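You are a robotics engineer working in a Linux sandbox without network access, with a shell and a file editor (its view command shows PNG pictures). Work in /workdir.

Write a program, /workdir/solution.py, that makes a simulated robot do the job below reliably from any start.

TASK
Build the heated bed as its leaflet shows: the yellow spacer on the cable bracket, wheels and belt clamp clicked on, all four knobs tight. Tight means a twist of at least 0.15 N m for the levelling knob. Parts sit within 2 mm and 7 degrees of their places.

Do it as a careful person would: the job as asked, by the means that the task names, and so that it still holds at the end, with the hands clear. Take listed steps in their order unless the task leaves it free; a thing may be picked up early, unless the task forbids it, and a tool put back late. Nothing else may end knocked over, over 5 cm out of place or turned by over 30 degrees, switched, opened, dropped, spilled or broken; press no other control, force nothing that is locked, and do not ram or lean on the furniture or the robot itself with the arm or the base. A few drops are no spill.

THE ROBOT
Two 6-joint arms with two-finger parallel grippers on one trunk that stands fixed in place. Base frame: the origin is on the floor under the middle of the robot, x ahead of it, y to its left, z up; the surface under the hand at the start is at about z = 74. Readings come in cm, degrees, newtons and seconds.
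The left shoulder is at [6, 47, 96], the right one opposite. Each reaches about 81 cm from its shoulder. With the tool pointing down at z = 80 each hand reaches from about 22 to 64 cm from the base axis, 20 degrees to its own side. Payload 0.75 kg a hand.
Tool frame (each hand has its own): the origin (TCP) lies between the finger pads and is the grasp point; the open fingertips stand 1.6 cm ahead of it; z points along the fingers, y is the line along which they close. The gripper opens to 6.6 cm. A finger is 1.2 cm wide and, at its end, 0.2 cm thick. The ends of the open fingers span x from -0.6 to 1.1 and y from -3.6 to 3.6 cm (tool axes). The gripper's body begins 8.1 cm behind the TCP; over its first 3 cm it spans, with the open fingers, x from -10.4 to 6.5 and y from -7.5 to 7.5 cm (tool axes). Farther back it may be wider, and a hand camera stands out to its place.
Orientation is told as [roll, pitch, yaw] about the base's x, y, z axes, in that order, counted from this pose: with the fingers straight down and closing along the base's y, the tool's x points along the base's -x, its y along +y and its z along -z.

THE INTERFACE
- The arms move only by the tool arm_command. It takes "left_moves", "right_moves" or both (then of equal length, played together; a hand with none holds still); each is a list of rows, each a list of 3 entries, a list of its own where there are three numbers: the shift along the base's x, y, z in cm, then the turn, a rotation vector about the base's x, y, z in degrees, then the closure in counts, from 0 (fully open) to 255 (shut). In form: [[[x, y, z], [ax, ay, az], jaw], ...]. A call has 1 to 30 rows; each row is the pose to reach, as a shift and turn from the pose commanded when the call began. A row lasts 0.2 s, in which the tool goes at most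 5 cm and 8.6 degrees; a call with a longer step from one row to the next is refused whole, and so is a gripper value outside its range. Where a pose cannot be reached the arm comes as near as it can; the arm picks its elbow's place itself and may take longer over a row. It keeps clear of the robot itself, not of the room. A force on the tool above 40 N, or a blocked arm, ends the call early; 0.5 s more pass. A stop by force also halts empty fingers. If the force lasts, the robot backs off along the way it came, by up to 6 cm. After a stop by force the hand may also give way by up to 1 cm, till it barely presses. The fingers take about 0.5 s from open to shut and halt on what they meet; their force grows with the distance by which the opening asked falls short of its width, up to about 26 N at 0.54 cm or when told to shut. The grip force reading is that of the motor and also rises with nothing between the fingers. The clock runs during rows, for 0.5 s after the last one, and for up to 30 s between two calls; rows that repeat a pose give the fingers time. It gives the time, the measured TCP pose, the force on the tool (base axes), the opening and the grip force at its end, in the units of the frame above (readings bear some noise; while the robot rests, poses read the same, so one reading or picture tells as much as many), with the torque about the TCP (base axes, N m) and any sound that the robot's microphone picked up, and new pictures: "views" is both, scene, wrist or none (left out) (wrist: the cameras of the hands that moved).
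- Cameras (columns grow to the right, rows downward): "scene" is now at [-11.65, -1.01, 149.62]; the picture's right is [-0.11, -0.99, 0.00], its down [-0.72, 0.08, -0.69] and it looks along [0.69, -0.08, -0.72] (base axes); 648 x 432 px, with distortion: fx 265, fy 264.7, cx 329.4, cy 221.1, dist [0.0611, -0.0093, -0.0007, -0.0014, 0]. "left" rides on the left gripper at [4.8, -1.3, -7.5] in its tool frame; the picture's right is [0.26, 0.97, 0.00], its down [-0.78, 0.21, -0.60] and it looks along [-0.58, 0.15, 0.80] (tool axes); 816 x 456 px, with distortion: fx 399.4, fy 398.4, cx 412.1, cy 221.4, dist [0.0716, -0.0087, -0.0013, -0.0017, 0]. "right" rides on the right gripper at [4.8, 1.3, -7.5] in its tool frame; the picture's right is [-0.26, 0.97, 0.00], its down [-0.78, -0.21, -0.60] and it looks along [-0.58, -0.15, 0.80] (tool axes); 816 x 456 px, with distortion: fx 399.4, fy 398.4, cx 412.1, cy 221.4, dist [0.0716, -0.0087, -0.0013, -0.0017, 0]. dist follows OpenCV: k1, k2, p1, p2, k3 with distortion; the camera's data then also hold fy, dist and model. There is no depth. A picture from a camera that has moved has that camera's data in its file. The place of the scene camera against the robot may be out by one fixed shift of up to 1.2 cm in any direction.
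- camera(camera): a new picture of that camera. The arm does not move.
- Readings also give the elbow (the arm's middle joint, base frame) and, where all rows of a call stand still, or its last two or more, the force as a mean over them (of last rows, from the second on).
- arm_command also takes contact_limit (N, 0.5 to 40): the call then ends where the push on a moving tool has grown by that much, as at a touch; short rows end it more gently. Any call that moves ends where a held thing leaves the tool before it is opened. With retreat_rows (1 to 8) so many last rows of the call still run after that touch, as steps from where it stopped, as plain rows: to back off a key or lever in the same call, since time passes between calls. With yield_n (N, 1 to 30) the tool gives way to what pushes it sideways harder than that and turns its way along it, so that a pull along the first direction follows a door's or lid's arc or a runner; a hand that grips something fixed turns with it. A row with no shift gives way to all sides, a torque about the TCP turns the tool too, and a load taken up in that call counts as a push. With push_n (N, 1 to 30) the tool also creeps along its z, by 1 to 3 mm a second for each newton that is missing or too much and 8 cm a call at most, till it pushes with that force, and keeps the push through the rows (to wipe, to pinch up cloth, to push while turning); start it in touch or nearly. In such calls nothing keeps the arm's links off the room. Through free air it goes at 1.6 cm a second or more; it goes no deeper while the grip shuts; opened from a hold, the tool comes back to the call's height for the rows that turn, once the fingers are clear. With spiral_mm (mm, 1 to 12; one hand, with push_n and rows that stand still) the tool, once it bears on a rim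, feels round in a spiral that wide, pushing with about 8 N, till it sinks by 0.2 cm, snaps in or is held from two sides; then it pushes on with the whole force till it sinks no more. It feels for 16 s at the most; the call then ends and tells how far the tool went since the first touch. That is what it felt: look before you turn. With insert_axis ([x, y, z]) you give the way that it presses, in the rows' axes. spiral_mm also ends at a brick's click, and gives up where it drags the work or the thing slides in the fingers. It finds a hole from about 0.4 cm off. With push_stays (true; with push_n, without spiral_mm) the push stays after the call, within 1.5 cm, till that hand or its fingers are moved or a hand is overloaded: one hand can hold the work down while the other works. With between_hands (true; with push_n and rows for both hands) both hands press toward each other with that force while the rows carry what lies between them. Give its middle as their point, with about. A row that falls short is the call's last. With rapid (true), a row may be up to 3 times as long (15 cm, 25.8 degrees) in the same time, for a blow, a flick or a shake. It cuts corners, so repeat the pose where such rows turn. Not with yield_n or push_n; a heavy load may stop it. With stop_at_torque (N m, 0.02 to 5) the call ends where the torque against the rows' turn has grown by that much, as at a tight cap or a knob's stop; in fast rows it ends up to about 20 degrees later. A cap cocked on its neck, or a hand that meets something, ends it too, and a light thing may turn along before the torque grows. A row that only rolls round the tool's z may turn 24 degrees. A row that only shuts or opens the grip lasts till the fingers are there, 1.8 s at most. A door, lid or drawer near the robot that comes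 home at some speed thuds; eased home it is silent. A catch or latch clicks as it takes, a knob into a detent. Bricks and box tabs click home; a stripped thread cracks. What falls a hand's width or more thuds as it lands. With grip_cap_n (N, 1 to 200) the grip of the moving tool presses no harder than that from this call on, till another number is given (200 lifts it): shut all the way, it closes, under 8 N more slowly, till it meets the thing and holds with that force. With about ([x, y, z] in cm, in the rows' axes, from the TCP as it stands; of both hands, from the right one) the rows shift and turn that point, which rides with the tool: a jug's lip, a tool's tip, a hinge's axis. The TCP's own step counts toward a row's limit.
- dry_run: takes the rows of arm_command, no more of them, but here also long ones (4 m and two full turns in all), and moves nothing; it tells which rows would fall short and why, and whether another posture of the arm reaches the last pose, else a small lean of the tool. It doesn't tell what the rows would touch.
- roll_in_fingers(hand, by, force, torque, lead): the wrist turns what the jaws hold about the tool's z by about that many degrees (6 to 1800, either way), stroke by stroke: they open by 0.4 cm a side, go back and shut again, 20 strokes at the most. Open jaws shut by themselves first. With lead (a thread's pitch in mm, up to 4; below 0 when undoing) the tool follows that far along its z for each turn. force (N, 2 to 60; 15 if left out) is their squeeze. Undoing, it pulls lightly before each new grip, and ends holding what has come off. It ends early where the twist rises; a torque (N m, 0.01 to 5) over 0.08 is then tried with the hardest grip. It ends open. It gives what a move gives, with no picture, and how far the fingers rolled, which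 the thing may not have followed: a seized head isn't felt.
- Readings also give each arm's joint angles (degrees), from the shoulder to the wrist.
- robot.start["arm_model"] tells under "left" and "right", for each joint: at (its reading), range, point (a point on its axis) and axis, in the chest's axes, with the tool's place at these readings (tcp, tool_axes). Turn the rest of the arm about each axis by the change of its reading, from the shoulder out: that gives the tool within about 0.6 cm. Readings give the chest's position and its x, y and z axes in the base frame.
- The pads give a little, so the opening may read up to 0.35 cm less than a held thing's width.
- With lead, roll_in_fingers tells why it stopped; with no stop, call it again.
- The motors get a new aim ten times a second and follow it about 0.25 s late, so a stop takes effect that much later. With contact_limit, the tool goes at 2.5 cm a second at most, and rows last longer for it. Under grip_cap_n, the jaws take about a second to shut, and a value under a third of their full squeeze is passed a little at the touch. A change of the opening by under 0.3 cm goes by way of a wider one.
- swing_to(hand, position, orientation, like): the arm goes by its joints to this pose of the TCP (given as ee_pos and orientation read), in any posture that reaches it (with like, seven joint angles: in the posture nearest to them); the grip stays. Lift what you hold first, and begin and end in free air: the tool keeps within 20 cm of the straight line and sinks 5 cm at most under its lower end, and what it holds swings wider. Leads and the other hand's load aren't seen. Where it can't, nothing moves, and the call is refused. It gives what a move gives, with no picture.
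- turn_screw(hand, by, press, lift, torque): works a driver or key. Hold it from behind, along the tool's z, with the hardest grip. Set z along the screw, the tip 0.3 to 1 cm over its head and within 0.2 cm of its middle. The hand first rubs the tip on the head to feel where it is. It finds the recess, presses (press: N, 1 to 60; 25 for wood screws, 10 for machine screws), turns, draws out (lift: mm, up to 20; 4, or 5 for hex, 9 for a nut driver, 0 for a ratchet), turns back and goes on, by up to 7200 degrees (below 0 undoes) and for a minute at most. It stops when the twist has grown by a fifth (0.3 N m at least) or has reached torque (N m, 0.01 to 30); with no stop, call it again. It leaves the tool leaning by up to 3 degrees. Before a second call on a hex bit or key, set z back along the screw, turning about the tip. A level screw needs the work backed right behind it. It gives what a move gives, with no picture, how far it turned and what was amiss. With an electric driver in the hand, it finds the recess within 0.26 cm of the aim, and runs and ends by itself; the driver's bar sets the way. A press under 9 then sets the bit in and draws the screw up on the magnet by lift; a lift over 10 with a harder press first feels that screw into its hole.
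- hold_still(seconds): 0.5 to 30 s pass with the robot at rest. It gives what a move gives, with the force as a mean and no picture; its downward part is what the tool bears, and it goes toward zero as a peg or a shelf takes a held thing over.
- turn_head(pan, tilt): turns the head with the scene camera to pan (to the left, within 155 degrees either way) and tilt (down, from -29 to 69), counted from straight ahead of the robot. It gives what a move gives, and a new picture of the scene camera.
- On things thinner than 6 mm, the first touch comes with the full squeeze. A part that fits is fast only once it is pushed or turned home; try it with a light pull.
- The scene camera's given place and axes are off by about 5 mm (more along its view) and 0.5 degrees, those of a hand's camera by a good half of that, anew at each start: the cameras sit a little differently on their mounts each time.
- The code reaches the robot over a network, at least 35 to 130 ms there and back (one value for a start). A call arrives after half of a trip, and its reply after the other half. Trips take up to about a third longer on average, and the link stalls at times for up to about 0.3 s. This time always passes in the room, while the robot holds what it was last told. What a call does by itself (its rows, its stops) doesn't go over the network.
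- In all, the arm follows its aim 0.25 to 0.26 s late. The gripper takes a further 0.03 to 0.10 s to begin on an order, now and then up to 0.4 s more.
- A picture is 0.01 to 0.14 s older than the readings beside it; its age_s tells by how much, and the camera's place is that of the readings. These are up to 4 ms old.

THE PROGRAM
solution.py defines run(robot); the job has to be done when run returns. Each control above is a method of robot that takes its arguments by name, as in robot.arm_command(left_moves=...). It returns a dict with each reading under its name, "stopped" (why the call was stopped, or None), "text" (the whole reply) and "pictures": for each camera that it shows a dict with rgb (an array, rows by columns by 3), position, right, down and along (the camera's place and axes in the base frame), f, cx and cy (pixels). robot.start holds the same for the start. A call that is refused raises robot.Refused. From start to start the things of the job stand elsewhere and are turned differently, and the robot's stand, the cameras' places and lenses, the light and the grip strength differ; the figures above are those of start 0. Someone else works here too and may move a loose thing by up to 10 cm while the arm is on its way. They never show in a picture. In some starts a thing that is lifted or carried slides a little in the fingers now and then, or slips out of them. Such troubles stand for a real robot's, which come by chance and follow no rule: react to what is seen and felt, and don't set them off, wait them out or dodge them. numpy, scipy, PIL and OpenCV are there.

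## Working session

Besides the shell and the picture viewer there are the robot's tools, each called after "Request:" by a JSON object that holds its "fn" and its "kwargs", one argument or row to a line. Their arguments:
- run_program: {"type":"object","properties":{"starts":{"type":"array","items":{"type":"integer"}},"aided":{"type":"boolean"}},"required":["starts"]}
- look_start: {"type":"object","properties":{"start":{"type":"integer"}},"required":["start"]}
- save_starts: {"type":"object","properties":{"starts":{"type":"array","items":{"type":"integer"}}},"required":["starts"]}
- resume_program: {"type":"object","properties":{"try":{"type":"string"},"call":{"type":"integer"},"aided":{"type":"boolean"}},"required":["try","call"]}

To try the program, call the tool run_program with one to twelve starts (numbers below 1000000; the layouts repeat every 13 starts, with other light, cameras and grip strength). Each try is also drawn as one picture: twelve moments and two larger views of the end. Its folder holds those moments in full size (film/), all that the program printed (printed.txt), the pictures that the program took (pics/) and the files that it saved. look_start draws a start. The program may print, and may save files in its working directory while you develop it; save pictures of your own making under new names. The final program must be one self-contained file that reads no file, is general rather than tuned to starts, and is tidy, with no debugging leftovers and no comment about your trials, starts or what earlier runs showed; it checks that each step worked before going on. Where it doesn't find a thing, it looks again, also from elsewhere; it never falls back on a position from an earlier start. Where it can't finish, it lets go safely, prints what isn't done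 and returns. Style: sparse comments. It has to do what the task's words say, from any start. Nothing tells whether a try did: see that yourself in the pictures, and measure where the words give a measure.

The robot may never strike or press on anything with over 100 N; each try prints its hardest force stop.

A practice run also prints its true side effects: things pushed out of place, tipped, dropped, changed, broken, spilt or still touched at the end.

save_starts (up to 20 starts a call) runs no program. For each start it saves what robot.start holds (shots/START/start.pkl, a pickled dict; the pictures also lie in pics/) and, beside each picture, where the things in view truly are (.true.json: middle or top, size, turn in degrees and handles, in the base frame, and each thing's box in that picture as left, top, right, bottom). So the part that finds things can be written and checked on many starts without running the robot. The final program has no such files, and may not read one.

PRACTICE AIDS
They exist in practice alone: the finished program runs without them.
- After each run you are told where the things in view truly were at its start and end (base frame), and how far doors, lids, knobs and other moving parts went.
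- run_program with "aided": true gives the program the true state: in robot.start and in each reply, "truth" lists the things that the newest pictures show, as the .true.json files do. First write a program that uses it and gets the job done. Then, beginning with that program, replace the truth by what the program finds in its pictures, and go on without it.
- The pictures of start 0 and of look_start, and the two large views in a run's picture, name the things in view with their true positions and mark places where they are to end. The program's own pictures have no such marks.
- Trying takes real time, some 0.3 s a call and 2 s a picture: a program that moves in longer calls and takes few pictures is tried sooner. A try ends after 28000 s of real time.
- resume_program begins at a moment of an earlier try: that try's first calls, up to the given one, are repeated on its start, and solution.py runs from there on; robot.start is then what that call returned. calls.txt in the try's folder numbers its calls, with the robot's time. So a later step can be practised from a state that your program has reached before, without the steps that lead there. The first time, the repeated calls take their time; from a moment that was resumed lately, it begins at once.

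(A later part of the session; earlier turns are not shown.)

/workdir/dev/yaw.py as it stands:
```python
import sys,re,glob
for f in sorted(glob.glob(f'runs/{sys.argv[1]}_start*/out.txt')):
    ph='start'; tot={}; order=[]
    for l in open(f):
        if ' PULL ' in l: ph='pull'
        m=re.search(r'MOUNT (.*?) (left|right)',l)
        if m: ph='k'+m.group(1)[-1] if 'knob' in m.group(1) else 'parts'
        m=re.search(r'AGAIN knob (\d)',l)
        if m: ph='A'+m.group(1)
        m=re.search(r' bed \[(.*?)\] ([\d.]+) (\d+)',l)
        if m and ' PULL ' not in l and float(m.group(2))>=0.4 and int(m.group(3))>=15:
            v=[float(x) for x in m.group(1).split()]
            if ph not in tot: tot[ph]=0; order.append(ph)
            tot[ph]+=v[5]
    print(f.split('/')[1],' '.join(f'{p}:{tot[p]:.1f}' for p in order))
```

Request:
{"fn": "run_program", "kwargs": {
  "starts": [62,63,64,65,66,67,68,69,70,71,72,73]
}}

```text
start 62: the program ran to its end; ended at 1805 s after 911 calls; force stops 0; side effects: none; picture: runs/031_start62/film.png
truly, at the start (base frame, cm): heated bed plate middle [40.4, -4.1, 75.8], turned 86.0 degrees; cable bracket middle [62.3, 4.3, 74.7], turned -165.0 degrees; short bed spacer middle [57.2, -18.2, 74.7], turned -94.0 degrees; tall bed spacer middle [62.5, -12.1, 74.9], turned 103.0 degrees; tall bed spacer middle [29.7, -24.1, 74.9], turned 138.0 degrees; tall bed spacer middle [46.2, -38.2, 74.9], turned -36.0 degrees; bed carriage middle [52.6, 22.5, 76.0], turned 93.0 degrees; rail wheel middle [35.9, -25.6, 74.5], turned -14.0 degrees; rail wheel middle [47.2, -43.4, 74.5], turned -95.0 degrees; rail wheel middle [29.7, -39.2, 74.5], turned 159.0 degrees; rail wheel middle [50.5, -33.6, 74.5], turned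 -40.0 degrees; belt clamp middle [70.4, -35.7, 74.7], turned 129.0 degrees; levelling knob middle [45.1, -27.2, 74.7], turned -114.0 degrees; levelling knob middle [35.8, -35.2, 74.7], turned -71.0 degrees; levelling knob middle [63.5, -20.6, 74.7], turned 149.0 degrees; levelling knob middle [55.4, -40.9, 74.7], turned -97.0 degrees
truly, at the end (base frame, cm): heated bed plate middle [37.1, -1.9, 75.8], turned 81.0 degrees; cable bracket middle [25.7, -7.2, 75.0], turned 81.0 degrees; bed carriage middle [37.1, -2.0, 77.1], turned 81.0 degrees; rail wheel middle [32.6, -4.4, 77.7], turned 9.0 degrees; rail wheel middle [33.6, 1.8, 77.7], turned -44.0 degrees; rail wheel middle [40.5, -5.7, 77.7], turned -165.0 degrees; rail wheel middle [41.5, 0.5, 77.7], turned -5.0 degrees; belt clamp middle [37.1, -2.0, 77.2], turned 81.0 degrees; levelling knob middle [30.0, 7.8, 77.2], turned 133.0 degrees; levelling knob middle [46.8, 5.1, 77.2], turned 145.0 degrees; levelling knob middle [27.3, -8.9, 77.2], turned -176.0 degrees; levelling knob middle [44.1, -11.7, 77.2], turned -105.0 degrees; white lead middle [37.4, 50.5, 74.3]; green lead middle [37.4, 39.0, 74.3]; white plug middle [48.3, 52.9, 74.5], turned -90.0 degrees; white plug middle [48.3, 48.1, 74.5], turned -90.0 degrees
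Trouble: the left arm stopped: stopped in row 4 (left hand): the held thing left the tool; the commanded pose is now the measured one
The bed is built.

start 63: the program ran to its end; ended at 1658 s after 863 calls; force stops 0; side effects: none; picture: runs/031_start63/film.png
truly, at the start (base frame, cm): heated bed plate middle [44.0, -4.0, 75.8], turned -90.0 degrees; cable bracket middle [57.5, 16.9, 74.7], turned 57.0 degrees; short bed spacer middle [59.7, -33.7, 74.7], turned -74.0 degrees; tall bed spacer middle [52.9, -29.6, 74.9], turned -2.0 degrees; tall bed spacer middle [59.6, -5.6, 74.9], turned -145.0 degrees; tall bed spacer middle [27.3, -4.7, 74.9], turned 79.0 degrees; bed carriage middle [42.7, 25.3, 76.8], turned -14.0 degrees; rail wheel middle [46.4, -36.0, 74.5], turned -87.0 degrees; rail wheel middle [32.3, -36.2, 74.5], turned -165.0 degrees; rail wheel middle [62.0, -17.2, 74.5], turned 63.0 degrees; rail wheel middle [42.5, -22.2, 74.5], turned -20.0 degrees; belt clamp middle [63.3, -29.0, 74.7], turned 69.0 degrees; levelling knob middle [30.9, -27.2, 74.7], turned 96.0 degrees; levelling knob middle [25.0, -13.1, 74.7], turned 61.0 degrees; levelling knob middle [55.2, -21.7, 74.7], turned 15.0 degrees; levelling knob middle [39.0, -31.3, 74.7], turned -90.0 degrees
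truly, at the end (base frame, cm): heated bed plate middle [38.8, 0.3, 75.8], turned -91.0 degrees; cable bracket middle [49.3, 7.1, 75.0], turned -92.0 degrees; bed carriage middle [38.8, 0.4, 77.1], turned -91.0 degrees; rail wheel middle [42.8, 3.5, 77.7], turned -46.0 degrees; rail wheel middle [34.7, -2.6, 77.7], turned -137.0 degrees; rail wheel middle [34.8, 3.6, 77.7], turned 91.0 degrees; rail wheel middle [42.7, -2.7, 77.7], turned 53.0 degrees; belt clamp middle [38.8, 0.4, 77.2], turned 90.0 degrees; levelling knob middle [30.5, 9.0, 77.2], turned -4.0 degrees; levelling knob middle [47.5, 8.7, 77.2], turned -77.0 degrees; levelling knob middle [47.2, -8.3, 77.2], turned -89.0 degrees; levelling knob middle [30.2, -8.0, 77.2], turned -82.0 degrees; white lead middle [37.4, 55.5, 74.3]; green lead middle [37.4, 44.0, 74.3]; white plug middle [48.3, 53.1, 74.5], turned -90.0 degrees; new hotend middle [15.8, -73.2, 76.4], turned -180.0 degrees
The bed is built.

start 64: the program ran to its end; ended at 1863 s after 982 calls; force stops 0; side effects: none; picture: runs/031_start64/film.png
truly, at the start (base frame, cm): heated bed plate middle [44.0, 1.0, 75.8], turned -90.0 degrees; cable bracket middle [64.2, 5.3, 74.7], turned -167.0 degrees; short bed spacer middle [65.9, -28.7, 74.7], turned 9.0 degrees; tall bed spacer middle [57.5, -28.2, 74.9], turned 79.0 degrees; tall bed spacer middle [29.8, -29.0, 74.9], turned -164.0 degrees; tall bed spacer middle [36.8, -28.4, 74.9], turned -8.0 degrees; bed carriage middle [39.5, 28.9, 76.6], turned 85.0 degrees; rail wheel middle [64.2, 15.4, 74.5], turned -78.0 degrees; rail wheel middle [63.2, -12.3, 74.5], turned 47.0 degrees; rail wheel middle [65.8, -19.7, 74.5], turned 165.0 degrees; rail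 wheel middle [49.0, -16.9, 74.5], turned -58.0 degrees; belt clamp middle [53.0, -31.0, 74.7], turned -161.0 degrees; levelling knob middle [26.9, -11.7, 74.7], turned -164.0 degrees; levelling knob middle [27.2, 0.7, 74.7], turned -150.0 degrees; levelling knob middle [44.3, -24.9, 74.7], turned 63.0 degrees; levelling knob middle [42.9, -32.8, 74.7], turned -162.0 degrees
truly, at the end (base frame, cm): heated bed plate middle [38.2, 2.9, 75.8], turned -105.0 degrees; cable bracket middle [50.0, 6.9, 75.0], turned -105.0 degrees; bed carriage middle [38.2, 2.9, 77.1], turned 75.0 degrees; rail wheel middle [42.8, 4.9, 77.7], turned -92.0 degrees; rail wheel middle [35.1, 6.9, 77.7], turned 79.0 degrees; rail wheel middle [33.5, 1.0, 77.7], turned -157.0 degrees; rail wheel middle [41.2, -1.1, 77.7], turned -58.0 degrees; belt clamp middle [38.2, 2.9, 77.2], turned 74.0 degrees; levelling knob middle [44.2, -7.6, 77.2], turned 129.0 degrees; levelling knob middle [48.6, 8.8, 77.2], turned 60.0 degrees; levelling knob middle [32.2, 13.3, 77.2], turned 122.0 degrees; levelling knob middle [27.8, -3.1, 77.2], turned 168.0 degrees; green lead middle [37.4, 49.0, 74.3]; white lead middle [37.4, 60.5, 74.3]; new hotend middle [15.8, -68.2, 76.4], turned -180.0 degrees; hotend rest middle [13.0, -67.5, 75.2], turned 180.0 degrees
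Trouble: the left arm stopped: stopped in row 4 (left hand): the held thing left the tool; the commanded pose is now the measured one
The bed is built.

start 65: the program ran to its end; ended at 2159 s after 1300 calls; force stops 0; side effects: none; picture: runs/031_start65/film.png
truly, at the start (base frame, cm): heated bed plate middle [36.0, 4.5, 75.8], turned -91.0 degrees; cable bracket middle [53.1, 14.9, 74.7], turned -87.0 degrees; short bed spacer middle [57.4, 9.3, 74.7], turned -109.0 degrees; tall bed spacer middle [60.5, -21.3, 74.9], turned -31.0 degrees; tall bed spacer middle [52.4, 4.3, 74.9], turned 23.0 degrees; tall bed spacer middle [47.5, -18.6, 74.9], turned -135.0 degrees; bed carriage middle [44.9, 32.7, 76.2], turned -95.0 degrees; rail wheel middle [43.4, -12.3, 74.5], turned -124.0 degrees; rail wheel middle [34.3, -12.8, 74.5], turned 86.0 degrees; rail wheel middle [49.9, -24.7, 74.5], turned -108.0 degrees; rail wheel middle [43.2, -26.3, 74.5], turned -156.0 degrees; belt clamp middle [54.5, -28.5, 74.7], turned -38.0 degrees; levelling knob middle [26.0, -23.7, 74.7], turned -173.0 degrees; levelling knob middle [24.5, -33.2, 74.7], turned 155.0 degrees; levelling knob middle [60.3, -7.2, 74.7], turned 77.0 degrees; levelling knob middle [37.8, -37.1, 74.7], turned -100.0 degrees
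truly, at the end (base frame, cm): heated bed plate middle [35.8, 4.6, 75.8], turned -93.0 degrees; cable bracket middle [46.5, 11.1, 75.0], turned -93.0 degrees; bed carriage middle [35.8, 4.6, 77.1], turned -93.0 degrees; rail wheel middle [31.9, 7.9, 77.7], turned -112.0 degrees; rail wheel middle [39.6, 1.3, 77.7], turned 98.0 degrees; rail wheel middle [39.9, 7.5, 77.7], turned 129.0 degrees; rail wheel middle [31.7, 1.7, 77.7], turned -124.0 degrees; belt clamp middle [35.8, 4.6, 77.2], turned -93.0 degrees; levelling knob middle [43.9, -4.3, 77.2], turned 149.0 degrees; levelling knob middle [44.6, 12.7, 77.2], turned 45.0 degrees; levelling knob middle [44.3, 0.6, 76.7], turned -137.0 degrees; levelling knob middle [26.9, -3.5, 77.2], turned -88.0 degrees; green lead middle [32.4, 49.0, 74.3]; white lead middle [32.4, 60.5, 74.3]; green plug middle [43.3, 51.4, 74.5], turned -90.0 degrees; green plug middle [43.3, 46.6, 74.5], turned -90.0 degrees
Trouble: orange spacer 3 does not sit in its place
Trouble: the right arm stopped: stopped in row 9 (right hand): the held thing left the tool; the commanded pose is now the measured one
Trouble: no knob was found
Trouble: no knob was found
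Trouble: no knob was found
Trouble: no knob was found
Trouble: no knob was found
Trouble: no knob was found
Trouble: no knob was found
Not done: knob 4

start 66: the program ran to its end; ended at 1827 s after 935 calls; force stops 0; side effects: none; picture: runs/031_start66/film.png
truly, at the start (base frame, cm): heated bed plate middle [39.9, -0.9, 75.8], turned -92.0 degrees; cable bracket middle [59.4, 18.6, 74.7], turned -22.0 degrees; short bed spacer middle [62.6, -17.3, 74.7], turned -178.0 degrees; tall bed spacer middle [60.8, -12.6, 74.9], turned 35.0 degrees; tall bed spacer middle [49.2, -20.9, 74.9], turned -75.0 degrees; tall bed spacer middle [49.9, -28.1, 74.9], turned 167.0 degrees; bed carriage middle [41.4, 27.9, 76.4], turned 77.0 degrees; rail wheel middle [23.7, -4.6, 74.5], turned -8.0 degrees; rail wheel middle [41.2, -28.9, 74.5], turned 65.0 degrees; rail wheel middle [63.5, -23.8, 74.5], turned -21.0 degrees; rail wheel middle [45.6, -34.4, 74.5], turned 99.0 degrees; belt clamp middle [37.6, -22.2, 74.7], turned -159.0 degrees; levelling knob middle [23.8, -19.3, 74.7], turned -105.0 degrees; levelling knob middle [25.8, -28.9, 74.7], turned -66.0 degrees; levelling knob middle [34.4, -33.9, 74.7], turned -98.0 degrees; levelling knob middle [57.0, -25.5, 74.7], turned -58.0 degrees
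truly, at the end (base frame, cm): heated bed plate middle [39.4, 1.4, 75.8], turned -105.0 degrees; cable bracket middle [51.4, 5.3, 75.0], turned -105.0 degrees; bed carriage middle [39.5, 1.4, 77.1], turned -105.0 degrees; rail wheel middle [44.1, 3.3, 77.7], turned -37.0 degrees; rail wheel middle [42.5, -2.6, 77.7], turned 65.0 degrees; rail wheel middle [34.8, -0.5, 77.7], turned 9.0 degrees; rail wheel middle [36.4, 5.5, 77.7], turned 112.0 degrees; belt clamp middle [39.5, 1.4, 77.2], turned 74.0 degrees; levelling knob middle [49.9, 7.3, 77.2], turned 36.0 degrees; levelling knob middle [45.4, -9.1, 77.2], turned -108.0 degrees; levelling knob middle [33.5, 11.8, 77.2], turned 162.0 degrees; levelling knob middle [29.0, -4.6, 77.2], turned -51.0 degrees; green lead middle [32.4, 49.0, 74.3]; white lead middle [32.4, 60.5, 74.3]; green plug middle [43.3, 51.4, 74.5], turned -90.0 degrees; green plug middle [43.3, 46.6, 74.5], turned -90.0 degrees
Trouble: the yellow spacer is not where it was seen
Trouble: the belt clamp is not where it was seen
The bed is built.

start 67: the program ran to its end; ended at 1623 s after 839 calls; force stops 0; side effects: none; picture: runs/031_start67/film.png
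truly, at the start (base frame, cm): heated bed plate middle [42.4, 3.1, 75.8], turned -97.0 degrees; cable bracket middle [60.1, 13.2, 74.7], turned -170.0 degrees; short bed spacer middle [35.5, -25.7, 74.7], turned 27.0 degrees; tall bed spacer middle [61.5, -21.0, 74.9], turned 123.0 degrees; tall bed spacer middle [48.7, -15.7, 74.9], turned -102.0 degrees; tall bed spacer middle [62.2, -15.5, 74.9], turned 62.0 degrees; bed carriage middle [45.9, 28.8, 75.0], turned -178.0 degrees; rail wheel middle [57.0, -19.4, 74.5], turned 29.0 degrees; rail wheel middle [25.2, -22.7, 74.5], turned 127.0 degrees; rail wheel middle [60.1, -9.7, 74.5], turned 78.0 degrees; rail wheel middle [49.6, -32.3, 74.5], turned -29.0 degrees; belt clamp middle [59.6, 4.4, 74.7], turned -49.0 degrees; levelling knob middle [36.6, -32.6, 74.7], turned 60.0 degrees; levelling knob middle [41.0, -17.1, 74.7], turned 95.0 degrees; levelling knob middle [48.9, -23.0, 74.7], turned 60.0 degrees; levelling knob middle [71.0, -23.2, 74.7], turned 169.0 degrees
truly, at the end (base frame, cm): heated bed plate middle [37.4, 0.6, 75.8], turned -107.0 degrees; cable bracket middle [49.4, 4.2, 75.0], turned -107.0 degrees; bed carriage middle [37.4, 0.7, 77.1], turned 73.0 degrees; rail wheel middle [42.1, 2.4, 77.7], turned 41.0 degrees; rail wheel middle [40.3, -3.5, 77.7], turned 111.0 degrees; rail wheel middle [32.7, -1.1, 77.7], turned 105.0 degrees; rail wheel middle [34.5, 4.8, 77.7], turned 74.0 degrees; belt clamp middle [37.4, 0.7, 77.2], turned -107.0 degrees; levelling knob middle [26.8, -5.1, 77.2], turned 55.0 degrees; levelling knob middle [48.1, 6.3, 77.2], turned -93.0 degrees; levelling knob middle [43.1, -10.0, 77.2], turned -15.0 degrees; levelling knob middle [31.8, 11.2, 77.2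], turned 65.0 degrees; green lead middle [37.4, 49.0, 74.3]; white lead middle [37.4, 60.5, 74.3]; new hotend middle [15.8, -68.2, 76.4], turned -180.0 degrees; hotend rest middle [13.0, -67.5, 75.2], turned 180.0 degrees
The bed is built.

start 68: the program ran to its end; ended at 1770 s after 916 calls; force stops 0; side effects: none; picture: runs/031_start68/film.png
truly, at the start (base frame, cm): heated bed plate middle [45.4, 5.2, 75.8], turned -83.0 degrees; cable bracket middle [54.0, 30.9, 74.7], turned 91.0 degrees; short bed spacer middle [55.6, -35.4, 74.7], turned 107.0 degrees; tall bed spacer middle [56.9, -23.8, 74.9], turned -48.0 degrees; tall bed spacer middle [39.8, -33.4, 74.9], turned -142.0 degrees; tall bed spacer middle [62.0, 0.7, 74.9], turned 118.0 degrees; bed carriage middle [40.8, 34.3, 76.5], turned 120.0 degrees; rail wheel middle [67.4, -21.2, 74.5], turned -56.0 degrees; rail wheel middle [50.9, -31.3, 74.5], turned -98.0 degrees; rail wheel middle [62.9, -18.9, 74.5], turned 169.0 degrees; rail wheel middle [27.3, -14.6, 74.5], turned 165.0 degrees; belt clamp middle [52.0, -25.5, 74.7], turned 51.0 degrees; levelling knob middle [49.3, -17.1, 74.7], turned 146.0 degrees; levelling knob middle [27.4, -31.4, 74.7], turned 168.0 degrees; levelling knob middle [45.2, -25.9, 74.7], turned 102.0 degrees; levelling knob middle [36.2, -26.5, 74.7], turned -103.0 degrees
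truly, at the end (base frame, cm): heated bed plate middle [37.0, -0.1, 75.8], turned -87.0 degrees; cable bracket middle [47.0, 7.4, 75.0], turned -87.0 degrees; bed carriage middle [36.9, -0.1, 77.1], turned 93.0 degrees; rail wheel middle [32.8, 2.8, 77.7], turned -8.0 degrees; rail wheel middle [41.1, -3.0, 77.7], turned -63.0 degrees; rail wheel middle [33.1, -3.4, 77.7], turned -171.0 degrees; rail wheel middle [40.8, 3.2, 77.7], turned 154.0 degrees; belt clamp middle [36.9, -0.1, 77.2], turned 93.0 degrees; levelling knob middle [45.0, 8.9, 77.2], turned -7.0 degrees; levelling knob middle [28.0, 7.9, 77.2], turned 55.0 degrees; levelling knob middle [29.0, -9.1, 77.2], turned 70.0 degrees; levelling knob middle [46.0, -8.1, 77.2], turned -122.0 degrees; green lead middle [37.5, 49.0, 74.3]; white lead middle [37.4, 60.5, 74.3]; new hotend middle [15.8, -68.2, 76.4], turned -180.0 degrees; green plug middle [48.3, 51.4, 74.5], turned -90.0 degrees
The bed is built.

start 69: the program ran to its end; ended at 1909 s after 963 calls; force stops 0; side effects: none; picture: runs/031_start69/film.png
truly, at the start (base frame, cm): heated bed plate middle [40.0, 5.0, 75.8], turned -87.0 degrees; cable bracket middle [57.8, 26.0, 74.7], turned -100.0 degrees; short bed spacer middle [59.3, -18.8, 74.7], turned -122.0 degrees; tall bed spacer middle [57.1, 0.0, 74.9], turned -177.0 degrees; tall bed spacer middle [60.6, -24.1, 74.9], turned 1.0 degrees; tall bed spacer middle [31.3, -30.8, 74.9], turned 91.0 degrees; bed carriage middle [51.8, 29.9, 75.9], turned 96.0 degrees; rail wheel middle [51.5, -26.3, 74.5], turned -92.0 degrees; rail wheel middle [30.4, -26.1, 74.5], turned 99.0 degrees; rail wheel middle [30.2, -17.8, 74.5], turned 9.0 degrees;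 rail wheel middle [32.2, -11.8, 74.5], turned -177.0 degrees; belt clamp middle [36.4, -31.0, 74.7], turned 96.0 degrees; levelling knob middle [60.0, -12.7, 74.7], turned 52.0 degrees; levelling knob middle [41.7, -21.9, 74.7], turned 46.0 degrees; levelling knob middle [46.4, -13.5, 74.7], turned -65.0 degrees; levelling knob middle [44.4, -30.2, 74.7], turned 67.0 degrees
truly, at the end (base frame, cm): heated bed plate middle [38.3, 2.7, 75.8], turned -98.0 degrees; cable bracket middle [49.6, 8.2, 75.0], turned -98.0 degrees; bed carriage middle [38.3, 2.7, 77.1], turned 82.0 degrees; rail wheel middle [42.7, 5.2, 77.7], turned -70.0 degrees; rail wheel middle [41.8, -1.0, 77.7], turned 106.0 degrees; rail wheel middle [33.9, 0.1, 77.7], turned 16.0 degrees; rail wheel middle [34.8, 6.3, 77.7], turned 160.0 degrees; belt clamp middle [38.3, 2.7, 77.2], turned -98.0 degrees; levelling knob middle [31.1, 12.2, 77.2], turned -47.0 degrees; levelling knob middle [47.9, 10.0, 77.2], turned -82.0 degrees; levelling knob middle [45.6, -6.9, 77.2], turned -109.0 degrees; levelling knob middle [28.8, -4.6, 77.2], turned 46.0 degrees; green lead middle [37.4, 49.0, 74.3]; white lead middle [37.4, 60.5, 74.3]; new hotend middle [15.8, -68.2, 76.4], turned -180.0 degrees; hotend rest middle [13.0, -67.5, 75.2], turned -180.0 degrees
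The bed is built.

start 70: the program ran to its end; ended at 1618 s after 822 calls; force stops 0; side effects: none; picture: runs/031_start70/film.png
truly, at the start (base frame, cm): heated bed plate middle [38.3, 0.8, 75.8], turned -171.0 degrees; cable bracket middle [62.1, 22.4, 74.7], turned 107.0 degrees; short bed spacer middle [61.7, -14.6, 74.7], turned -88.0 degrees; tall bed spacer middle [62.2, -11.0, 74.9], turned -180.0 degrees; tall bed spacer middle [33.6, -16.7, 74.9], turned 140.0 degrees; tall bed spacer middle [52.4, -31.6, 74.9], turned -112.0 degrees; bed carriage middle [43.8, 29.8, 76.7], turned 115.0 degrees; rail wheel middle [61.9, 6.3, 74.5], turned 65.0 degrees; rail wheel middle [42.3, -33.7, 74.5], turned 127.0 degrees; rail wheel middle [45.4, -17.3, 74.5], turned 143.0 degrees; rail wheel middle [46.6, -23.9, 74.5], turned 13.0 degrees; belt clamp middle [37.0, -38.7, 74.7], turned 48.0 degrees; levelling knob middle [56.9, -4.9, 74.7], turned -121.0 degrees; levelling knob middle [29.5, -33.0, 74.7], turned -118.0 degrees; levelling knob middle [55.9, -20.0, 74.7], turned -70.0 degrees; levelling knob middle [35.0, -21.9, 74.7], turned 179.0 degrees
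truly, at the end (base frame, cm): heated bed plate middle [35.7, 0.8, 75.8], turned -178.0 degrees; cable bracket middle [43.1, -9.3, 75.0], turned -178.0 degrees; tall bed spacer middle [26.9, 9.1, 75.2], turned -173.0 degrees; bed carriage middle [35.7, 0.9, 77.1], turned -178.0 degrees; rail wheel middle [32.5, 4.7, 77.7], turned 38.0 degrees; rail wheel middle [32.8, -3.3, 77.7], turned 158.0 degrees; rail wheel middle [38.7, 5.0, 77.7], turned 157.0 degrees; rail wheel middle [39.0, -3.0, 77.7], turned 30.0 degrees; belt clamp middle [35.7, 0.9, 77.2], turned -177.0 degrees; levelling knob middle [26.9, 9.0, 77.2], turned -123.0 degrees; levelling knob middle [43.9, 9.6, 77.2], turned 178.0 degrees; levelling knob middle [27.5, -8.0, 77.2], turned -63.0 degrees; levelling knob middle [44.5, -7.4, 77.2], turned 108.0 degrees; white lead middle [37.4, 55.5, 74.3]; green lead middle [37.4, 44.0, 74.3]; white plug middle [48.3, 53.1, 74.5], turned -90.0 degrees
The bed is built.

start 71: the program ran to its end; ended at 1923 s after 970 calls; force stops 0; side effects: none; picture: runs/031_start71/film.png
truly, at the start (base frame, cm): heated bed plate middle [44.0, 1.0, 75.8], turned -90.0 degrees; cable bracket middle [60.2, 23.2, 74.7], turned -141.0 degrees; short bed spacer middle [39.6, -28.9, 74.7], turned 141.0 degrees; tall bed spacer middle [33.3, -28.2, 74.9], turned 142.0 degrees; tall bed spacer middle [44.4, -25.9, 74.9], turned 87.0 degrees; tall bed spacer middle [28.7, -27.0, 74.9], turned 10.0 degrees; bed carriage middle [39.4, 30.4, 76.5], turned -136.0 degrees; rail wheel middle [58.1, -25.4, 74.5], turned 156.0 degrees; rail wheel middle [59.7, -20.8, 74.5], turned -33.0 degrees; rail wheel middle [27.3, -5.8, 74.5], turned 72.0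 degrees; rail wheel middle [46.4, -14.5, 74.5], turned 108.0 degrees; belt clamp middle [62.4, 15.5, 74.7], turned -73.0 degrees; levelling knob middle [30.5, -19.0, 74.7], turned -102.0 degrees; levelling knob middle [39.9, -18.0, 74.7], turned 55.0 degrees; levelling knob middle [27.2, 5.5, 74.7], turned -129.0 degrees; levelling knob middle [60.9, -10.1, 74.7], turned 148.0 degrees
truly, at the end (base frame, cm): heated bed plate middle [39.9, 3.1, 75.8], turned -102.0 degrees; cable bracket middle [51.5, 7.8, 75.0], turned -102.0 degrees; bed carriage middle [39.8, 3.2, 77.1], turned 78.0 degrees; rail wheel middle [35.3, 1.0, 77.7], turned -111.0 degrees; rail wheel middle [36.6, 7.0, 77.7], turned 16.0 degrees; rail wheel middle [43.1, -0.7, 77.7], turned 57.0 degrees; rail wheel middle [44.4, 5.4, 77.7], turned -50.0 degrees; belt clamp middle [39.8, 3.2, 77.2], turned -102.0 degrees; levelling knob middle [29.8, -3.5, 77.2], turned -121.0 degrees; levelling knob middle [46.4, -7.0, 77.2], turned 10.0 degrees; levelling knob middle [49.9, 9.6, 77.2], turned 114.0 degrees; levelling knob middle [33.3, 13.2, 77.2], turned 39.0 degrees; green lead middle [37.4, 49.0, 74.3]; white lead middle [37.4, 60.5, 74.3]; new hotend middle [15.8, -68.2, 76.4], turned -180.0 degrees; hotend rest middle [13.0, -67.5, 75.2], turned 180.0 degrees
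Trouble: wheel 1 would not go on
The bed is built.

start 72: the program ran to its end; ended at 2016 s after 981 calls; force stops 0; side effects: none; picture: runs/031_start72/film.png
truly, at the start (base frame, cm): heated bed plate middle [44.0, -9.0, 75.8], turned -90.0 degrees; cable bracket middle [62.4, 6.7, 74.7], turned -19.0 degrees; short bed spacer middle [63.2, -20.9, 74.7], turned -103.0 degrees; tall bed spacer middle [64.5, -30.3, 74.9], turned 61.0 degrees; tall bed spacer middle [49.2, -40.1, 74.9], turned 157.0 degrees; tall bed spacer middle [60.4, -3.8, 74.9], turned 147.0 degrees; bed carriage middle [55.1, 19.3, 76.5], turned 26.0 degrees; rail wheel middle [66.3, -14.3, 74.5], turned 71.0 degrees; rail wheel middle [65.1, -39.4, 74.5], turned 164.0 degrees; rail wheel middle [49.6, -24.5, 74.5], turned 103.0 degrees; rail wheel middle [42.2, -35.9, 74.5], turned -150.0 degrees; belt clamp middle [56.1, -37.0, 74.7], turned 145.0 degrees; levelling knob middle [27.7, -25.2, 74.7], turned 98.0 degrees; levelling knob middle [38.4, -27.1, 74.7], turned -76.0 degrees; levelling knob middle [55.7, -28.3, 74.7], turned -159.0 degrees; levelling knob middle [33.0, -40.7, 74.7], turned 58.0 degrees
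truly, at the end (base frame, cm): heated bed plate middle [34.8, 3.1, 75.8], turned -104.0 degrees; cable bracket middle [46.6, 7.5, 75.0], turned -104.0 degrees; bed carriage middle [34.8, 3.1, 77.1], turned -104.0 degrees; rail wheel middle [30.1, 1.1, 77.7], turned 86.0 degrees; rail wheel middle [31.6, 7.1, 77.7], turned -165.0 degrees; rail wheel middle [37.9, -0.8, 77.7], turned 104.0 degrees; rail wheel middle [39.4, 5.2, 77.7], turned -134.0 degrees; belt clamp middle [34.8, 3.1, 77.2], turned 76.0 degrees; levelling knob middle [45.1, 9.3, 77.2], turned -60.0 degrees; levelling knob middle [41.1, -7.2, 77.2], turned -139.0 degrees; levelling knob middle [24.5, -3.2, 77.2], turned -114.0 degrees; levelling knob middle [28.6, 13.4, 77.2], turned 72.0 degrees; white lead middle [37.4, 50.5, 74.3]; green lead middle [37.4, 39.0, 74.3]; white plug middle [48.3, 52.9, 74.5], turned -90.0 degrees; white plug middle [48.3, 48.1, 74.5], turned -90.0 degrees
Trouble: the fingers missed the bracket
Trouble: the plate is not where it was seen
The bed is built.

start 73: the program ran to its end; ended at 1798 s after 947 calls; force stops 0; side effects: none; picture: runs/031_start73/film.png
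truly, at the start (base frame, cm): heated bed plate middle [44.0, 1.0, 75.8], turned -90.0 degrees; cable bracket middle [64.5, 30.6, 74.7], turned -28.0 degrees; short bed spacer middle [37.0, -33.3, 74.7], turned 147.0 degrees; tall bed spacer middle [43.2, -19.9, 74.9], turned -126.0 degrees; tall bed spacer middle [55.3, -24.0, 74.9], turned 125.0 degrees; tall bed spacer middle [50.6, -30.1, 74.9], turned 58.0 degrees; bed carriage middle [39.0, 29.7, 76.8], turned -159.0 degrees; rail wheel middle [56.2, -15.4, 74.5], turned -76.0 degrees; rail wheel middle [63.6, 4.7, 74.5], turned 14.0 degrees; rail wheel middle [51.0, -16.2, 74.5], turned -31.0 degrees; rail wheel middle [59.4, -7.8, 74.5], turned 67.0 degrees; belt clamp middle [64.2, -28.0, 74.7], turned 24.0 degrees; levelling knob middle [28.1, -11.3, 74.7], turned -84.0 degrees; levelling knob middle [42.7, -25.8, 74.7], turned -93.0 degrees; levelling knob middle [31.2, -23.1, 74.7], turned -114.0 degrees; levelling knob middle [28.8, -31.6, 74.7], turned 54.0 degrees
truly, at the end (base frame, cm): heated bed plate middle [38.4, 2.7, 75.8], turned -99.0 degrees; cable bracket middle [49.8, 7.9, 75.0], turned -99.0 degrees; bed carriage middle [38.4, 2.7, 77.1], turned 81.0 degrees; rail wheel middle [42.8, 5.1, 77.7], turned -56.0 degrees; rail wheel middle [34.9, 6.4, 77.7], turned -104.0 degrees; rail wheel middle [41.8, -1.1, 77.7], turned -11.0 degrees; rail wheel middle [33.9, 0.2, 77.7], turned 88.0 degrees; belt clamp middle [38.4, 2.7, 77.2], turned 81.0 degrees; levelling knob middle [45.4, -7.0, 77.2], turned -130.0 degrees; levelling knob middle [31.4, 12.5, 77.2], turned -168.0 degrees; levelling knob middle [48.2, 9.7, 77.2], turned 96.0 degrees; levelling knob middle [28.6, -4.3, 77.2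], turned 36.0 degrees; green lead middle [37.4, 49.0, 74.3]; white lead middle [37.4, 60.5, 74.3]; new hotend middle [15.8, -68.2, 76.4], turned -180.0 degrees; green plug middle [48.3, 51.4, 74.5], turned -90.0 degrees
Trouble: the knob is not where it was seen
The bed is built.
```

```bash
cd /workdir; python3 dev/yaw.py 031; grep -E "MOUNT|TROUBLE|STOPPED|SURVEY|AGAIN|PULL|ASIDE" runs/031_start65/out.txt | cut -c1-200
```

```text
031_start62 pull:-0.2 parts:-0.3 k3:-2.2 k4:0.1 k2:-2.2 k1:0.1 A1:-0.1 A2:-0.3 A3:-0.1 A4:-0.7
031_start63 pull:-0.6 parts:0.1 k1:0.9 k2:-0.6 k4:-0.5 k3:0.4 A1:-0.6 A2:0.3 A3:-0.2 A4:-1.0
031_start64 pull:2.1 parts:0.2 k2:-0.3 k1:-0.7 k3:-1.8 k4:-3.8 A1:0.2 A2:-0.1 A3:0.2 A4:0.0
031_start65 parts:0.4 k2:-0.8 k1:-0.3 k3:-1.4
031_start66 parts:0.0 k1:-0.1 k2:-0.9 k4:-7.2 k3:-1.3 A1:-3.1 A2:-0.2 A3:-0.3 A4:-0.3
031_start67 pull:-0.4 parts:0.1 k1:-1.9 k2:-1.3 k3:0.2 k4:-1.4 A1:-2.7 A2:-0.2 A3:-1.9 A4:-1.0
031_start68 pull:2.5 parts:0.2 k2:-0.5 k1:1.1 k3:-0.6 k4:0.8 A1:0.3 A2:0.1 A3:-0.7 A4:-0.4
031_start69 pull:0.9 parts:0.2 k2:-1.2 k1:0.6 k3:-1.5 k4:-1.1 A1:-2.3 A2:-0.5 A3:-0.9 A4:-1.0
031_start70 parts:0.1 k1:-1.2 k4:-4.3 k2:-0.4 k3:0.3 A1:-0.7 A2:-0.3 A3:-0.4 A4:0.3
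031_start71 pull:2.8 parts:-0.3 k2:-0.5 k1:-0.6 k3:-0.1 k4:-0.6 A1:-2.5 A2:-0.3 A3:-0.4 A4:-0.3
031_start72 pull:0.1 parts:0.9 k1:-0.3 k2:-2.0 k4:0.4 k3:-0.9 A1:-3.9 A2:0.0 A3:-0.6 A4:-0.0
031_start73 pull:2.1 parts:0.4 k2:-0.6 k1:-0.2 k3:-1.0 k4:0.1 A1:-0.7 A2:-0.1 A3:-0.1 A4:-0.3
[60] SURVEY car[45.5 32.5] bra[53.4 14.7] yel[57.9  9.1] ora[ 61.  -21.5] ora[53.   4.1] ora[ 47.9 -18.5] whe[ 43.9 -12.4] whe[ 43.5 -26.2] whe[ 34.8 -12.9] whe[ 50.1 -24.5] bel[ 54.8 -28.9] kno[ 26.3
[60] MOUNT the bracket left lean 5 [53.43 14.72 74.7 ] 12 t 130.7
[81] MOUNT orange spacer 1 right lean 0 [ 47.93 -18.54  74.9 ] 8 t 168.1
[106] MOUNT the yellow spacer left lean 15 [57.87  9.08 74.75] 40 t 221.6
[128] MOUNT orange spacer 2 right lean -10 [ 60.97 -21.51  74.9 ] 22 t 266.1
[155] MOUNT orange spacer 3 left lean 15 [52.99  4.1  74.9 ] 28 t 317.5
[176] TROUBLE orange spacer 3 does not sit in its place t 358.1
[195] SURVEY car[45.5 32.5] ora[27.8 13.3] whe[ 34.5 -13. ] whe[ 43.6 -26.2] whe[ 50.1 -24.7] whe[ 43.6 -12.3] bel[ 54.8 -28.9] kno[ 26.2 -23.8] kno[60.4 -7.5] kno[ 24.7 -33.2] kno[ 38.1 -37.2] missin
[197] MOUNT orange spacer 3 left lean 0 [27.78 13.26 75.2 ] 13 t 402.8
[218] MOUNT the carriage left lean 0 [45.54 32.51 76.11] 5 t 439.4
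[240] MOUNT wheel 2 right lean 5 [ 34.5  -13.03  74.5 ] 13 t 478.8
[261] MOUNT wheel 3 right lean 0 [ 43.61 -26.16  74.5 ] 6 t 517.0
[281] MOUNT wheel 1 right lean -15 [ 50.09 -24.68  74.5 ] 40 t 551.8
[305] MOUNT wheel 4 right lean 10 [ 43.6  -12.29  74.5 ] 17 t 603.3
[329] MOUNT the belt clamp right lean 10 [ 54.83 -28.91  74.7 ] 24 t 653.1
[350] MOUNT knob 2 right lean 0 [ 26.22 -23.81  74.7 ] 3 t 692.0
[511] ASIDE knob right lean 0 skew 0 w 4.65 [ 24.72 -33.16  74.7 ] -> [26.8  4.  74.3] 24 t 881.8
[529] MOUNT knob 1 left lean 0 [27.02  4.2  75.  ] 2 t 928.4
[616] MOUNT knob 3 right lean 0 [ 38.07 -37.2   74.7 ] 1 t 1118.6
[743] ASIDE knob right lean 30 skew 0 w 4.65 [60.39 -7.48 74.7 ] -> [35.8 14.2 74.3] 58 t 1303.9
[750] STOPPED arm_command stopped in row 9 (right hand): the held thing left the tool; the commanded pose is now the measured one
[750] TROUBLE the right arm stopped: stopped in row 9 (right hand): the held thing left the tool; the commanded pose is now the measured one t 1326.8
[829] SURVEY  missing ['knob']
[829] TROUBLE no knob was found t 1451.5
[907] SURVEY  missing ['knob']
[907] TROUBLE no knob was found t 1566.9
[985] SURVEY  missing ['knob']
[985] TROUBLE no knob was found t 1683.7
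[1063] SURVEY  missing ['knob']
[1063] TROUBLE no knob was found t 1800.8
[1141] SURVEY  missing ['knob']
[1141] TROUBLE no knob was found t 1916.8
[1219] SURVEY  missing ['knob']
[1219] TROUBLE no knob was found t 2033.4
[1297] SURVEY  missing ['knob']
[1297] TROUBLE no knob was found t 2150.8
```

View /workdir/runs/031_start65/film.png

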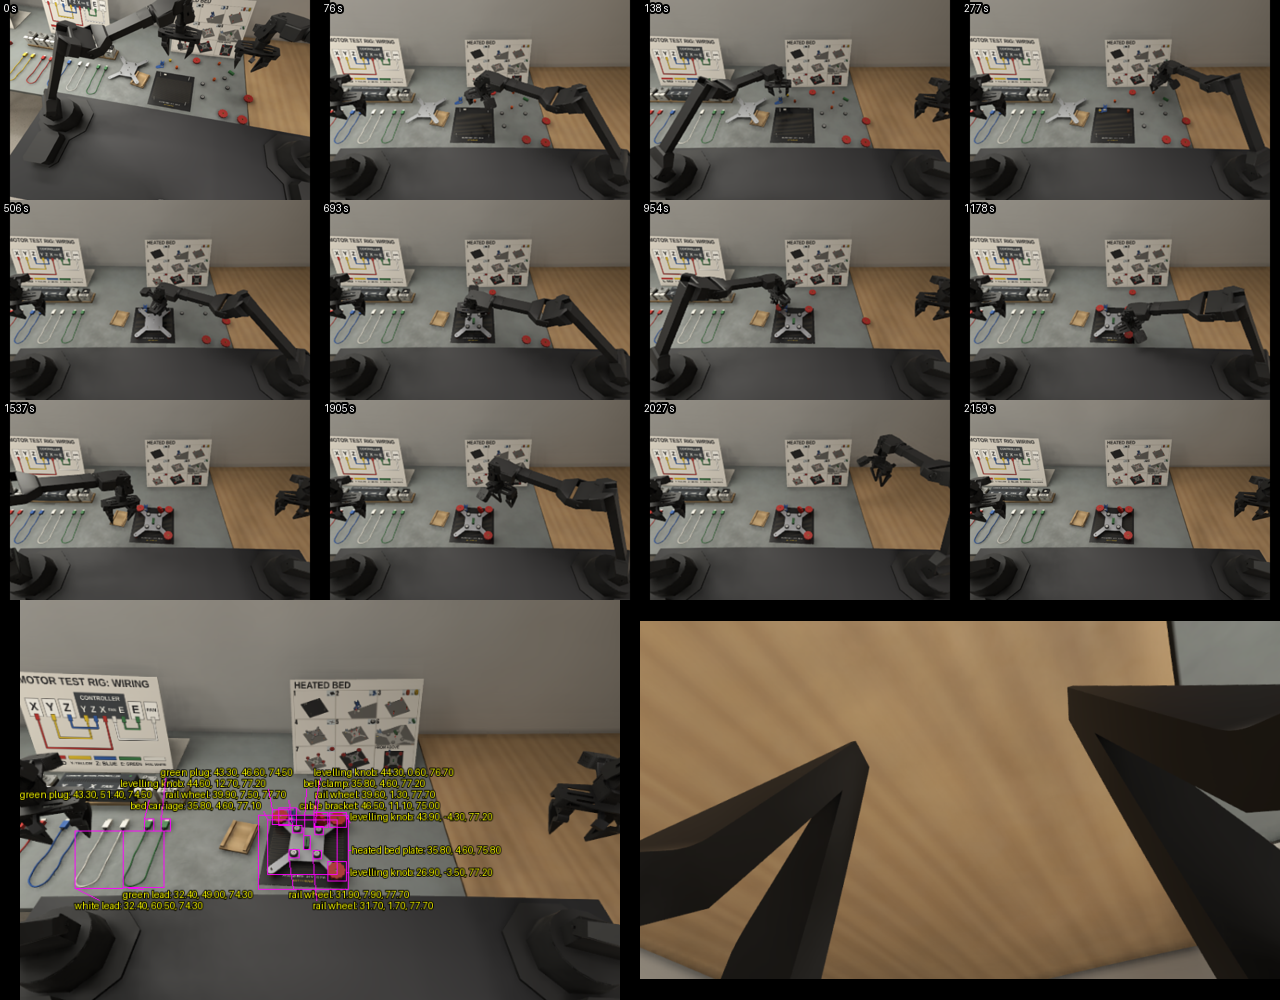

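```bash
cd /workdir; sed -n '/^\[743\]/,/^\[829\]/p' runs/031_start65/out.txt | cut -c1-170 | head -30; ls runs/031_start65/ | grep -E "^p(7[4-9]|8[0-2])" | tr '\n' ' '; cat dev/mont.py | head -30; cat dev/replay.py; cat dev/dv.py
```

```text
[743] ASIDE knob right lean 30 skew 0 w 4.65 [60.39 -7.48 74.7 ] -> [35.8 14.2 74.3] 58 t 1303.9
[746]   track knob [ 0.17 -0.09 -0.05 -0.42 -0.46 -0.24] 0.77 143
[747]    land [-0.04  0.05  0.1  -0.15 -0.03 -0.06] 0.7 [ 0.    0.12 -0.06  0.   -0.02  0.  ]
[748]   gripped 4.46 tips [0.27 0.35 0.32]
[750] STOPPED arm_command stopped in row 9 (right hand): the held thing left the tool; the commanded pose is now the measured one
[750] TROUBLE the right arm stopped: stopped in row 9 (right hand): the held thing left the tool; the commanded pose is now the measured one t 1326.8
[755]   bed [ 0.01 -0.18 -0.    0.21  0.14  0.05] 0.66 1350
[829] SURVEY  missing ['knob']
p745_right.png p752_scene.png p754_left.png p757_right.png p759_right.png p761_right.png p763_right.png p765_right.png p768_left.png p770_left.png p772_left.png p774_left.png p776_left.png p779_right.png p781_right.png p783_right.png p785_right.png p787_right.png p789_right.png p792_left.png p794_left.png p796_left.png p798_left.png p800_left.png p802_left.png p805_right.png p807_right.png p809_right.png p811_right.png p813_right.png p815_right.png p818_left.png p820_left.png p822_left.png p824_left.png p826_left.png p828_left.png import cv2,numpy as np,glob,sys
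def mont(ims,cols,out='/workdir/pics/a.png',s=1):
    h=max(i.shape[0] for i in ims);w=max(i.shape[1] for i in ims)
    ims=[cv2.copyMakeBorder(np.ascontiguousarray(i),0,h-i.shape[0],0,w-i.shape[1],cv2.BORDER_CONSTANT) for i in ims]
    while len(ims)%cols: ims.append(np.zeros_like(ims[0]))
    g=np.vstack([np.hstack(ims[k:k+cols]) for k in range(0,len(ims),cols)])
    if s!=1: g=cv2.resize(g,None,fx=s,fy=s,interpolation=cv2.INTER_CUBIC if s>1 else cv2.INTER_AREA)
    cv2.imwrite(out,g)
if __name__=='__main__':
    cols=int(sys.argv[1]);s=float(sys.argv[2])
    ims=[]
    for f in sys.argv[3:]:
        i=cv2.imread(f)
        if 'left' in f or 'right' in f: i=i[::-1,::-1].copy()
        cv2.putText(i,f.split('/')[-1][:-4],(5,20),0,0.7,(0,255,255),2);ims.append(i)
    mont(ims,cols,s=s)
"Replays a logged try offline up to call n; returns the Job."
from dv import *
class Stop(BaseException): pass
class Fake:
    class Refused(Exception): pass
    def __init__(s,run,n):
        s.dir=f'/workdir/runs/{run}';s.L=pickle.load(open(s.dir+'/log.pkl','rb'));s.k=0;s.n=n
        S=int(run.split('start')[1]);f=s.dir+'/start.pkl';s.start=pickle.load(open(f if os.path.exists(f) else f'/workdir/shots/{S}/start.pkl','rb'))
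    def __getattr__(s,name):
        def f(**kw):
            if s.k>=s.n: raise Stop
            e=s.L[s.k];assert e['name']==name,(s.k,e['name'],name);s.k+=1
            return {**e['r'],'pictures':{c:{**p,'rgb':cv2.imread(f'{s.dir}/p{s.k-1:03d}_{c}.png')[:,:,::-1]} for c,p in e['pics'].items()}}
        return f
def replay(run,n,cls=None):
    job=(cls or Job)(Fake(run,n))
    try: job.build()
    except Stop: pass
    return job
def chart_image(job):
    c=job.chart;im=(sample(c.view.rgb,c.view.project(map_points(74.)))[...,::-1]*255).astype(np.uint8).copy()
    im[c.bare>0]=im[c.bare>0]*.6+np.array([0,100,0]);m=c.low>c.bare;im[m]=im[m]*.6+np.array([0,100,100]);m=c.heights>0;im[m]=im[m]*.6+np.array([0,0,100])
    h=relief(job.things());im[h>0]=np.clip((h[h>0]-73.5)*55,0,255)[:,None]*[1,.6,.3]
    return im[::-1,::-1].copy()[30:370,30:590].copy()
"dev helpers: loads src/*.py into this namespace"
import glob,pickle,json,sys,os,time
for _f in sorted(glob.glob('/workdir/src/s*.py')): exec(compile(open(_f).read(),_f,'exec'))
from mont import mont
def say(*a): pass
np.set_printoptions(suppress=True,precision=3,linewidth=180)
def rpy2R(a): return Rotation.from_euler('xyz',a,degrees=True).as_matrix()@TOOL_DOWN
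def pics_of(run):
    run=run if run.startswith('/') else glob.glob(f'/workdir/runs/{run}')[0]
    out=[];last={}
    for i,e in enumerate(pickle.load(open(run+'/log.pkl','rb'))):
        last={**last,**e['r']};e['r']=last
        for c,p in e['pics'].items():
            f=f'{run}/p{i:03d}_{c}.png'
            if not os.path.exists(f): continue
            d=dict(i=i,cam=c,file=f,meta=p,r=e['r'],e=e)
            if c!='scene' and c+'_ee_pos' in e['r']:
                d['side']=1 if c=='right' else -1;d['tool']=pose(e['r'][c+'_ee_pos'],rpy2R(e['r'][c+'_orientation']));d['width']=e['r'][c+'_width']
            out.append(d)
    return out
def picture(d): return dict(d['meta'],rgb=cv2.imread(d['file'])[:,:,::-1].copy())
def truth(start):
    seen={}
    for c in ['scene','left','right']:
        for t in json.load(open(f'/workdir/shots/{start}/pics/000_{c}.true.json'))['things']: seen[(t['name'],tuple(t['centre']))]=t
    return list(seen.values())
def draw(view,items,zoom=1,crop=None,gamma=0.7,flip=True,others=(),label=''):
    im=(255*view.rgb[:,:,::-1]**gamma).astype(np.uint8)
    E=[edges_in(view,s,T,others) for s,T in items]
    x0=y0=0
    if crop is not None:
        if isinstance(crop,int):
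            c=np.vstack([e[2] for e in E]) if sum(len(e[2]) for e in E) else np.array([[400,200]]);c=(c.min(0)+c.max(0))/2;crop=(int(c[0]-crop/2),int(c[1]-crop/2),crop,crop)
        x0,y0,w,h=crop;im=cv2.copyMakeBorder(im,600,600,600,600,cv2.BORDER_CONSTANT)[y0+600:y0+600+h,x0+600:x0+600+w]
    im=cv2.resize(im,None,fx=zoom,fy=zoom,interpolation=cv2.INTER_CUBIC)
    for e,col in zip(E,itertools.cycle([(0,255,0),(255,0,255),(0,255,255),(255,255,0)])):
        for p,n in zip(e[2],e[3]):
            q=(p-[x0,y0]+.5)*zoom-.5;t=n[::-1]*[1,-1]*1.5
            cv2.line(im,tuple(np.rint((q-t)*16).astype(int)),tuple(np.rint((q+t)*16).astype(int)),col,1,cv2.LINE_AA,4)
    im=im[::-1,::-1].copy() if flip else im
    if label: cv2.putText(im,label,(3,14),0,0.45,(0,255,255),1,cv2.LINE_AA)
    return im

def lview(d):
    "view of a picture logged with its calibrated camera"
    e=d['e']
    return View(picture(d),e['camera'],[(finger_shape(d.get('width',6.6)),e['tool'],0.12)] if 'tool' in e else [])
def crop(v,p,half=60,zoom=4,gamma=0.7,flip=True):
    c=v.project(np.array(p,float));return draw(v,[],zoom,(int(c[0]-half),int(c[1]-half),2*half,2*half),gamma,flip)
def sheet(ims,cols,name='/workdir/pics/a.png'):
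    h=max(i.shape[0] for i in ims);w=max(i.shape[1] for i in ims);rows=-(-len(ims)//cols);S=np.zeros((rows*h,cols*w,3),np.uint8)
    for k,i in enumerate(ims): S[k//cols*h:k//cols*h+i.shape[0],k%cols*w:k%cols*w+i.shape[1]]=i
    cv2.imwrite(name,S);print('wrote',name,S.shape)
def mask_of(v,z=30):
    u,w=np.meshgrid(np.arange(v.size[0]),np.arange(v.size[1]));p=np.c_[(np.c_[u.ravel(),w.ravel()]-v.K[:2,2])/v.K[[0,1],[0,1]],np.ones(u.size)]*z
    return v.shows(apply(v.camera,p)).reshape(u.shape)
def outline(im,m,col=(0,0,255),flip=True):
    m=m[::-1,::-1] if flip else m
    cv2.drawContours(im,cv2.findContours(np.ascontiguousarray(m).astype(np.uint8),cv2.RETR_LIST,cv2.CHAIN_APPROX_NONE)[0],-1,col,1);return im
def shown(d,zoom=1,box=None,gamma=.7,last=4):
    "a logged picture with the fits that were made in it"
    v=View(picture(d));im=(255*v.rgb[:,:,::-1]**gamma).astype(np.uint8);x0=y0=0
    if box: x0,y0,w,h=box;x0,y0=816-x0-w,456-y0-h;im=im[y0:y0+h,x0:x0+w]
    im=cv2.resize(im,None,fx=zoom,fy=zoom,interpolation=cv2.INTER_CUBIC if zoom>1 else cv2.INTER_AREA);F=d['e'].get('fits',[])[-last:]
    for f,col in zip(F,itertools.cycle([(0,255,0),(255,0,255),(0,255,255),(255,255,0)])):
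        for p,n in zip(f[3],f[4]):
            q=(p-[x0,y0]+.5)*zoom-.5;t=n[::-1]*[1,-1]*1.5
            cv2.line(im,tuple(np.rint((q-t)*16).astype(int)),tuple(np.rint((q+t)*16).astype(int)),col,1,cv2.LINE_AA,4)
    if d['cam']!='scene': im=im[::-1,::-1].copy()
    cv2.putText(im,f"{d['i']+1} {d['cam'][0]} "+' '.join(f'{f[1]:.2f}/{f[2]}' for f in F),(3,14),0,0.45,(0,255,255),1,cv2.LINE_AA);return im
```

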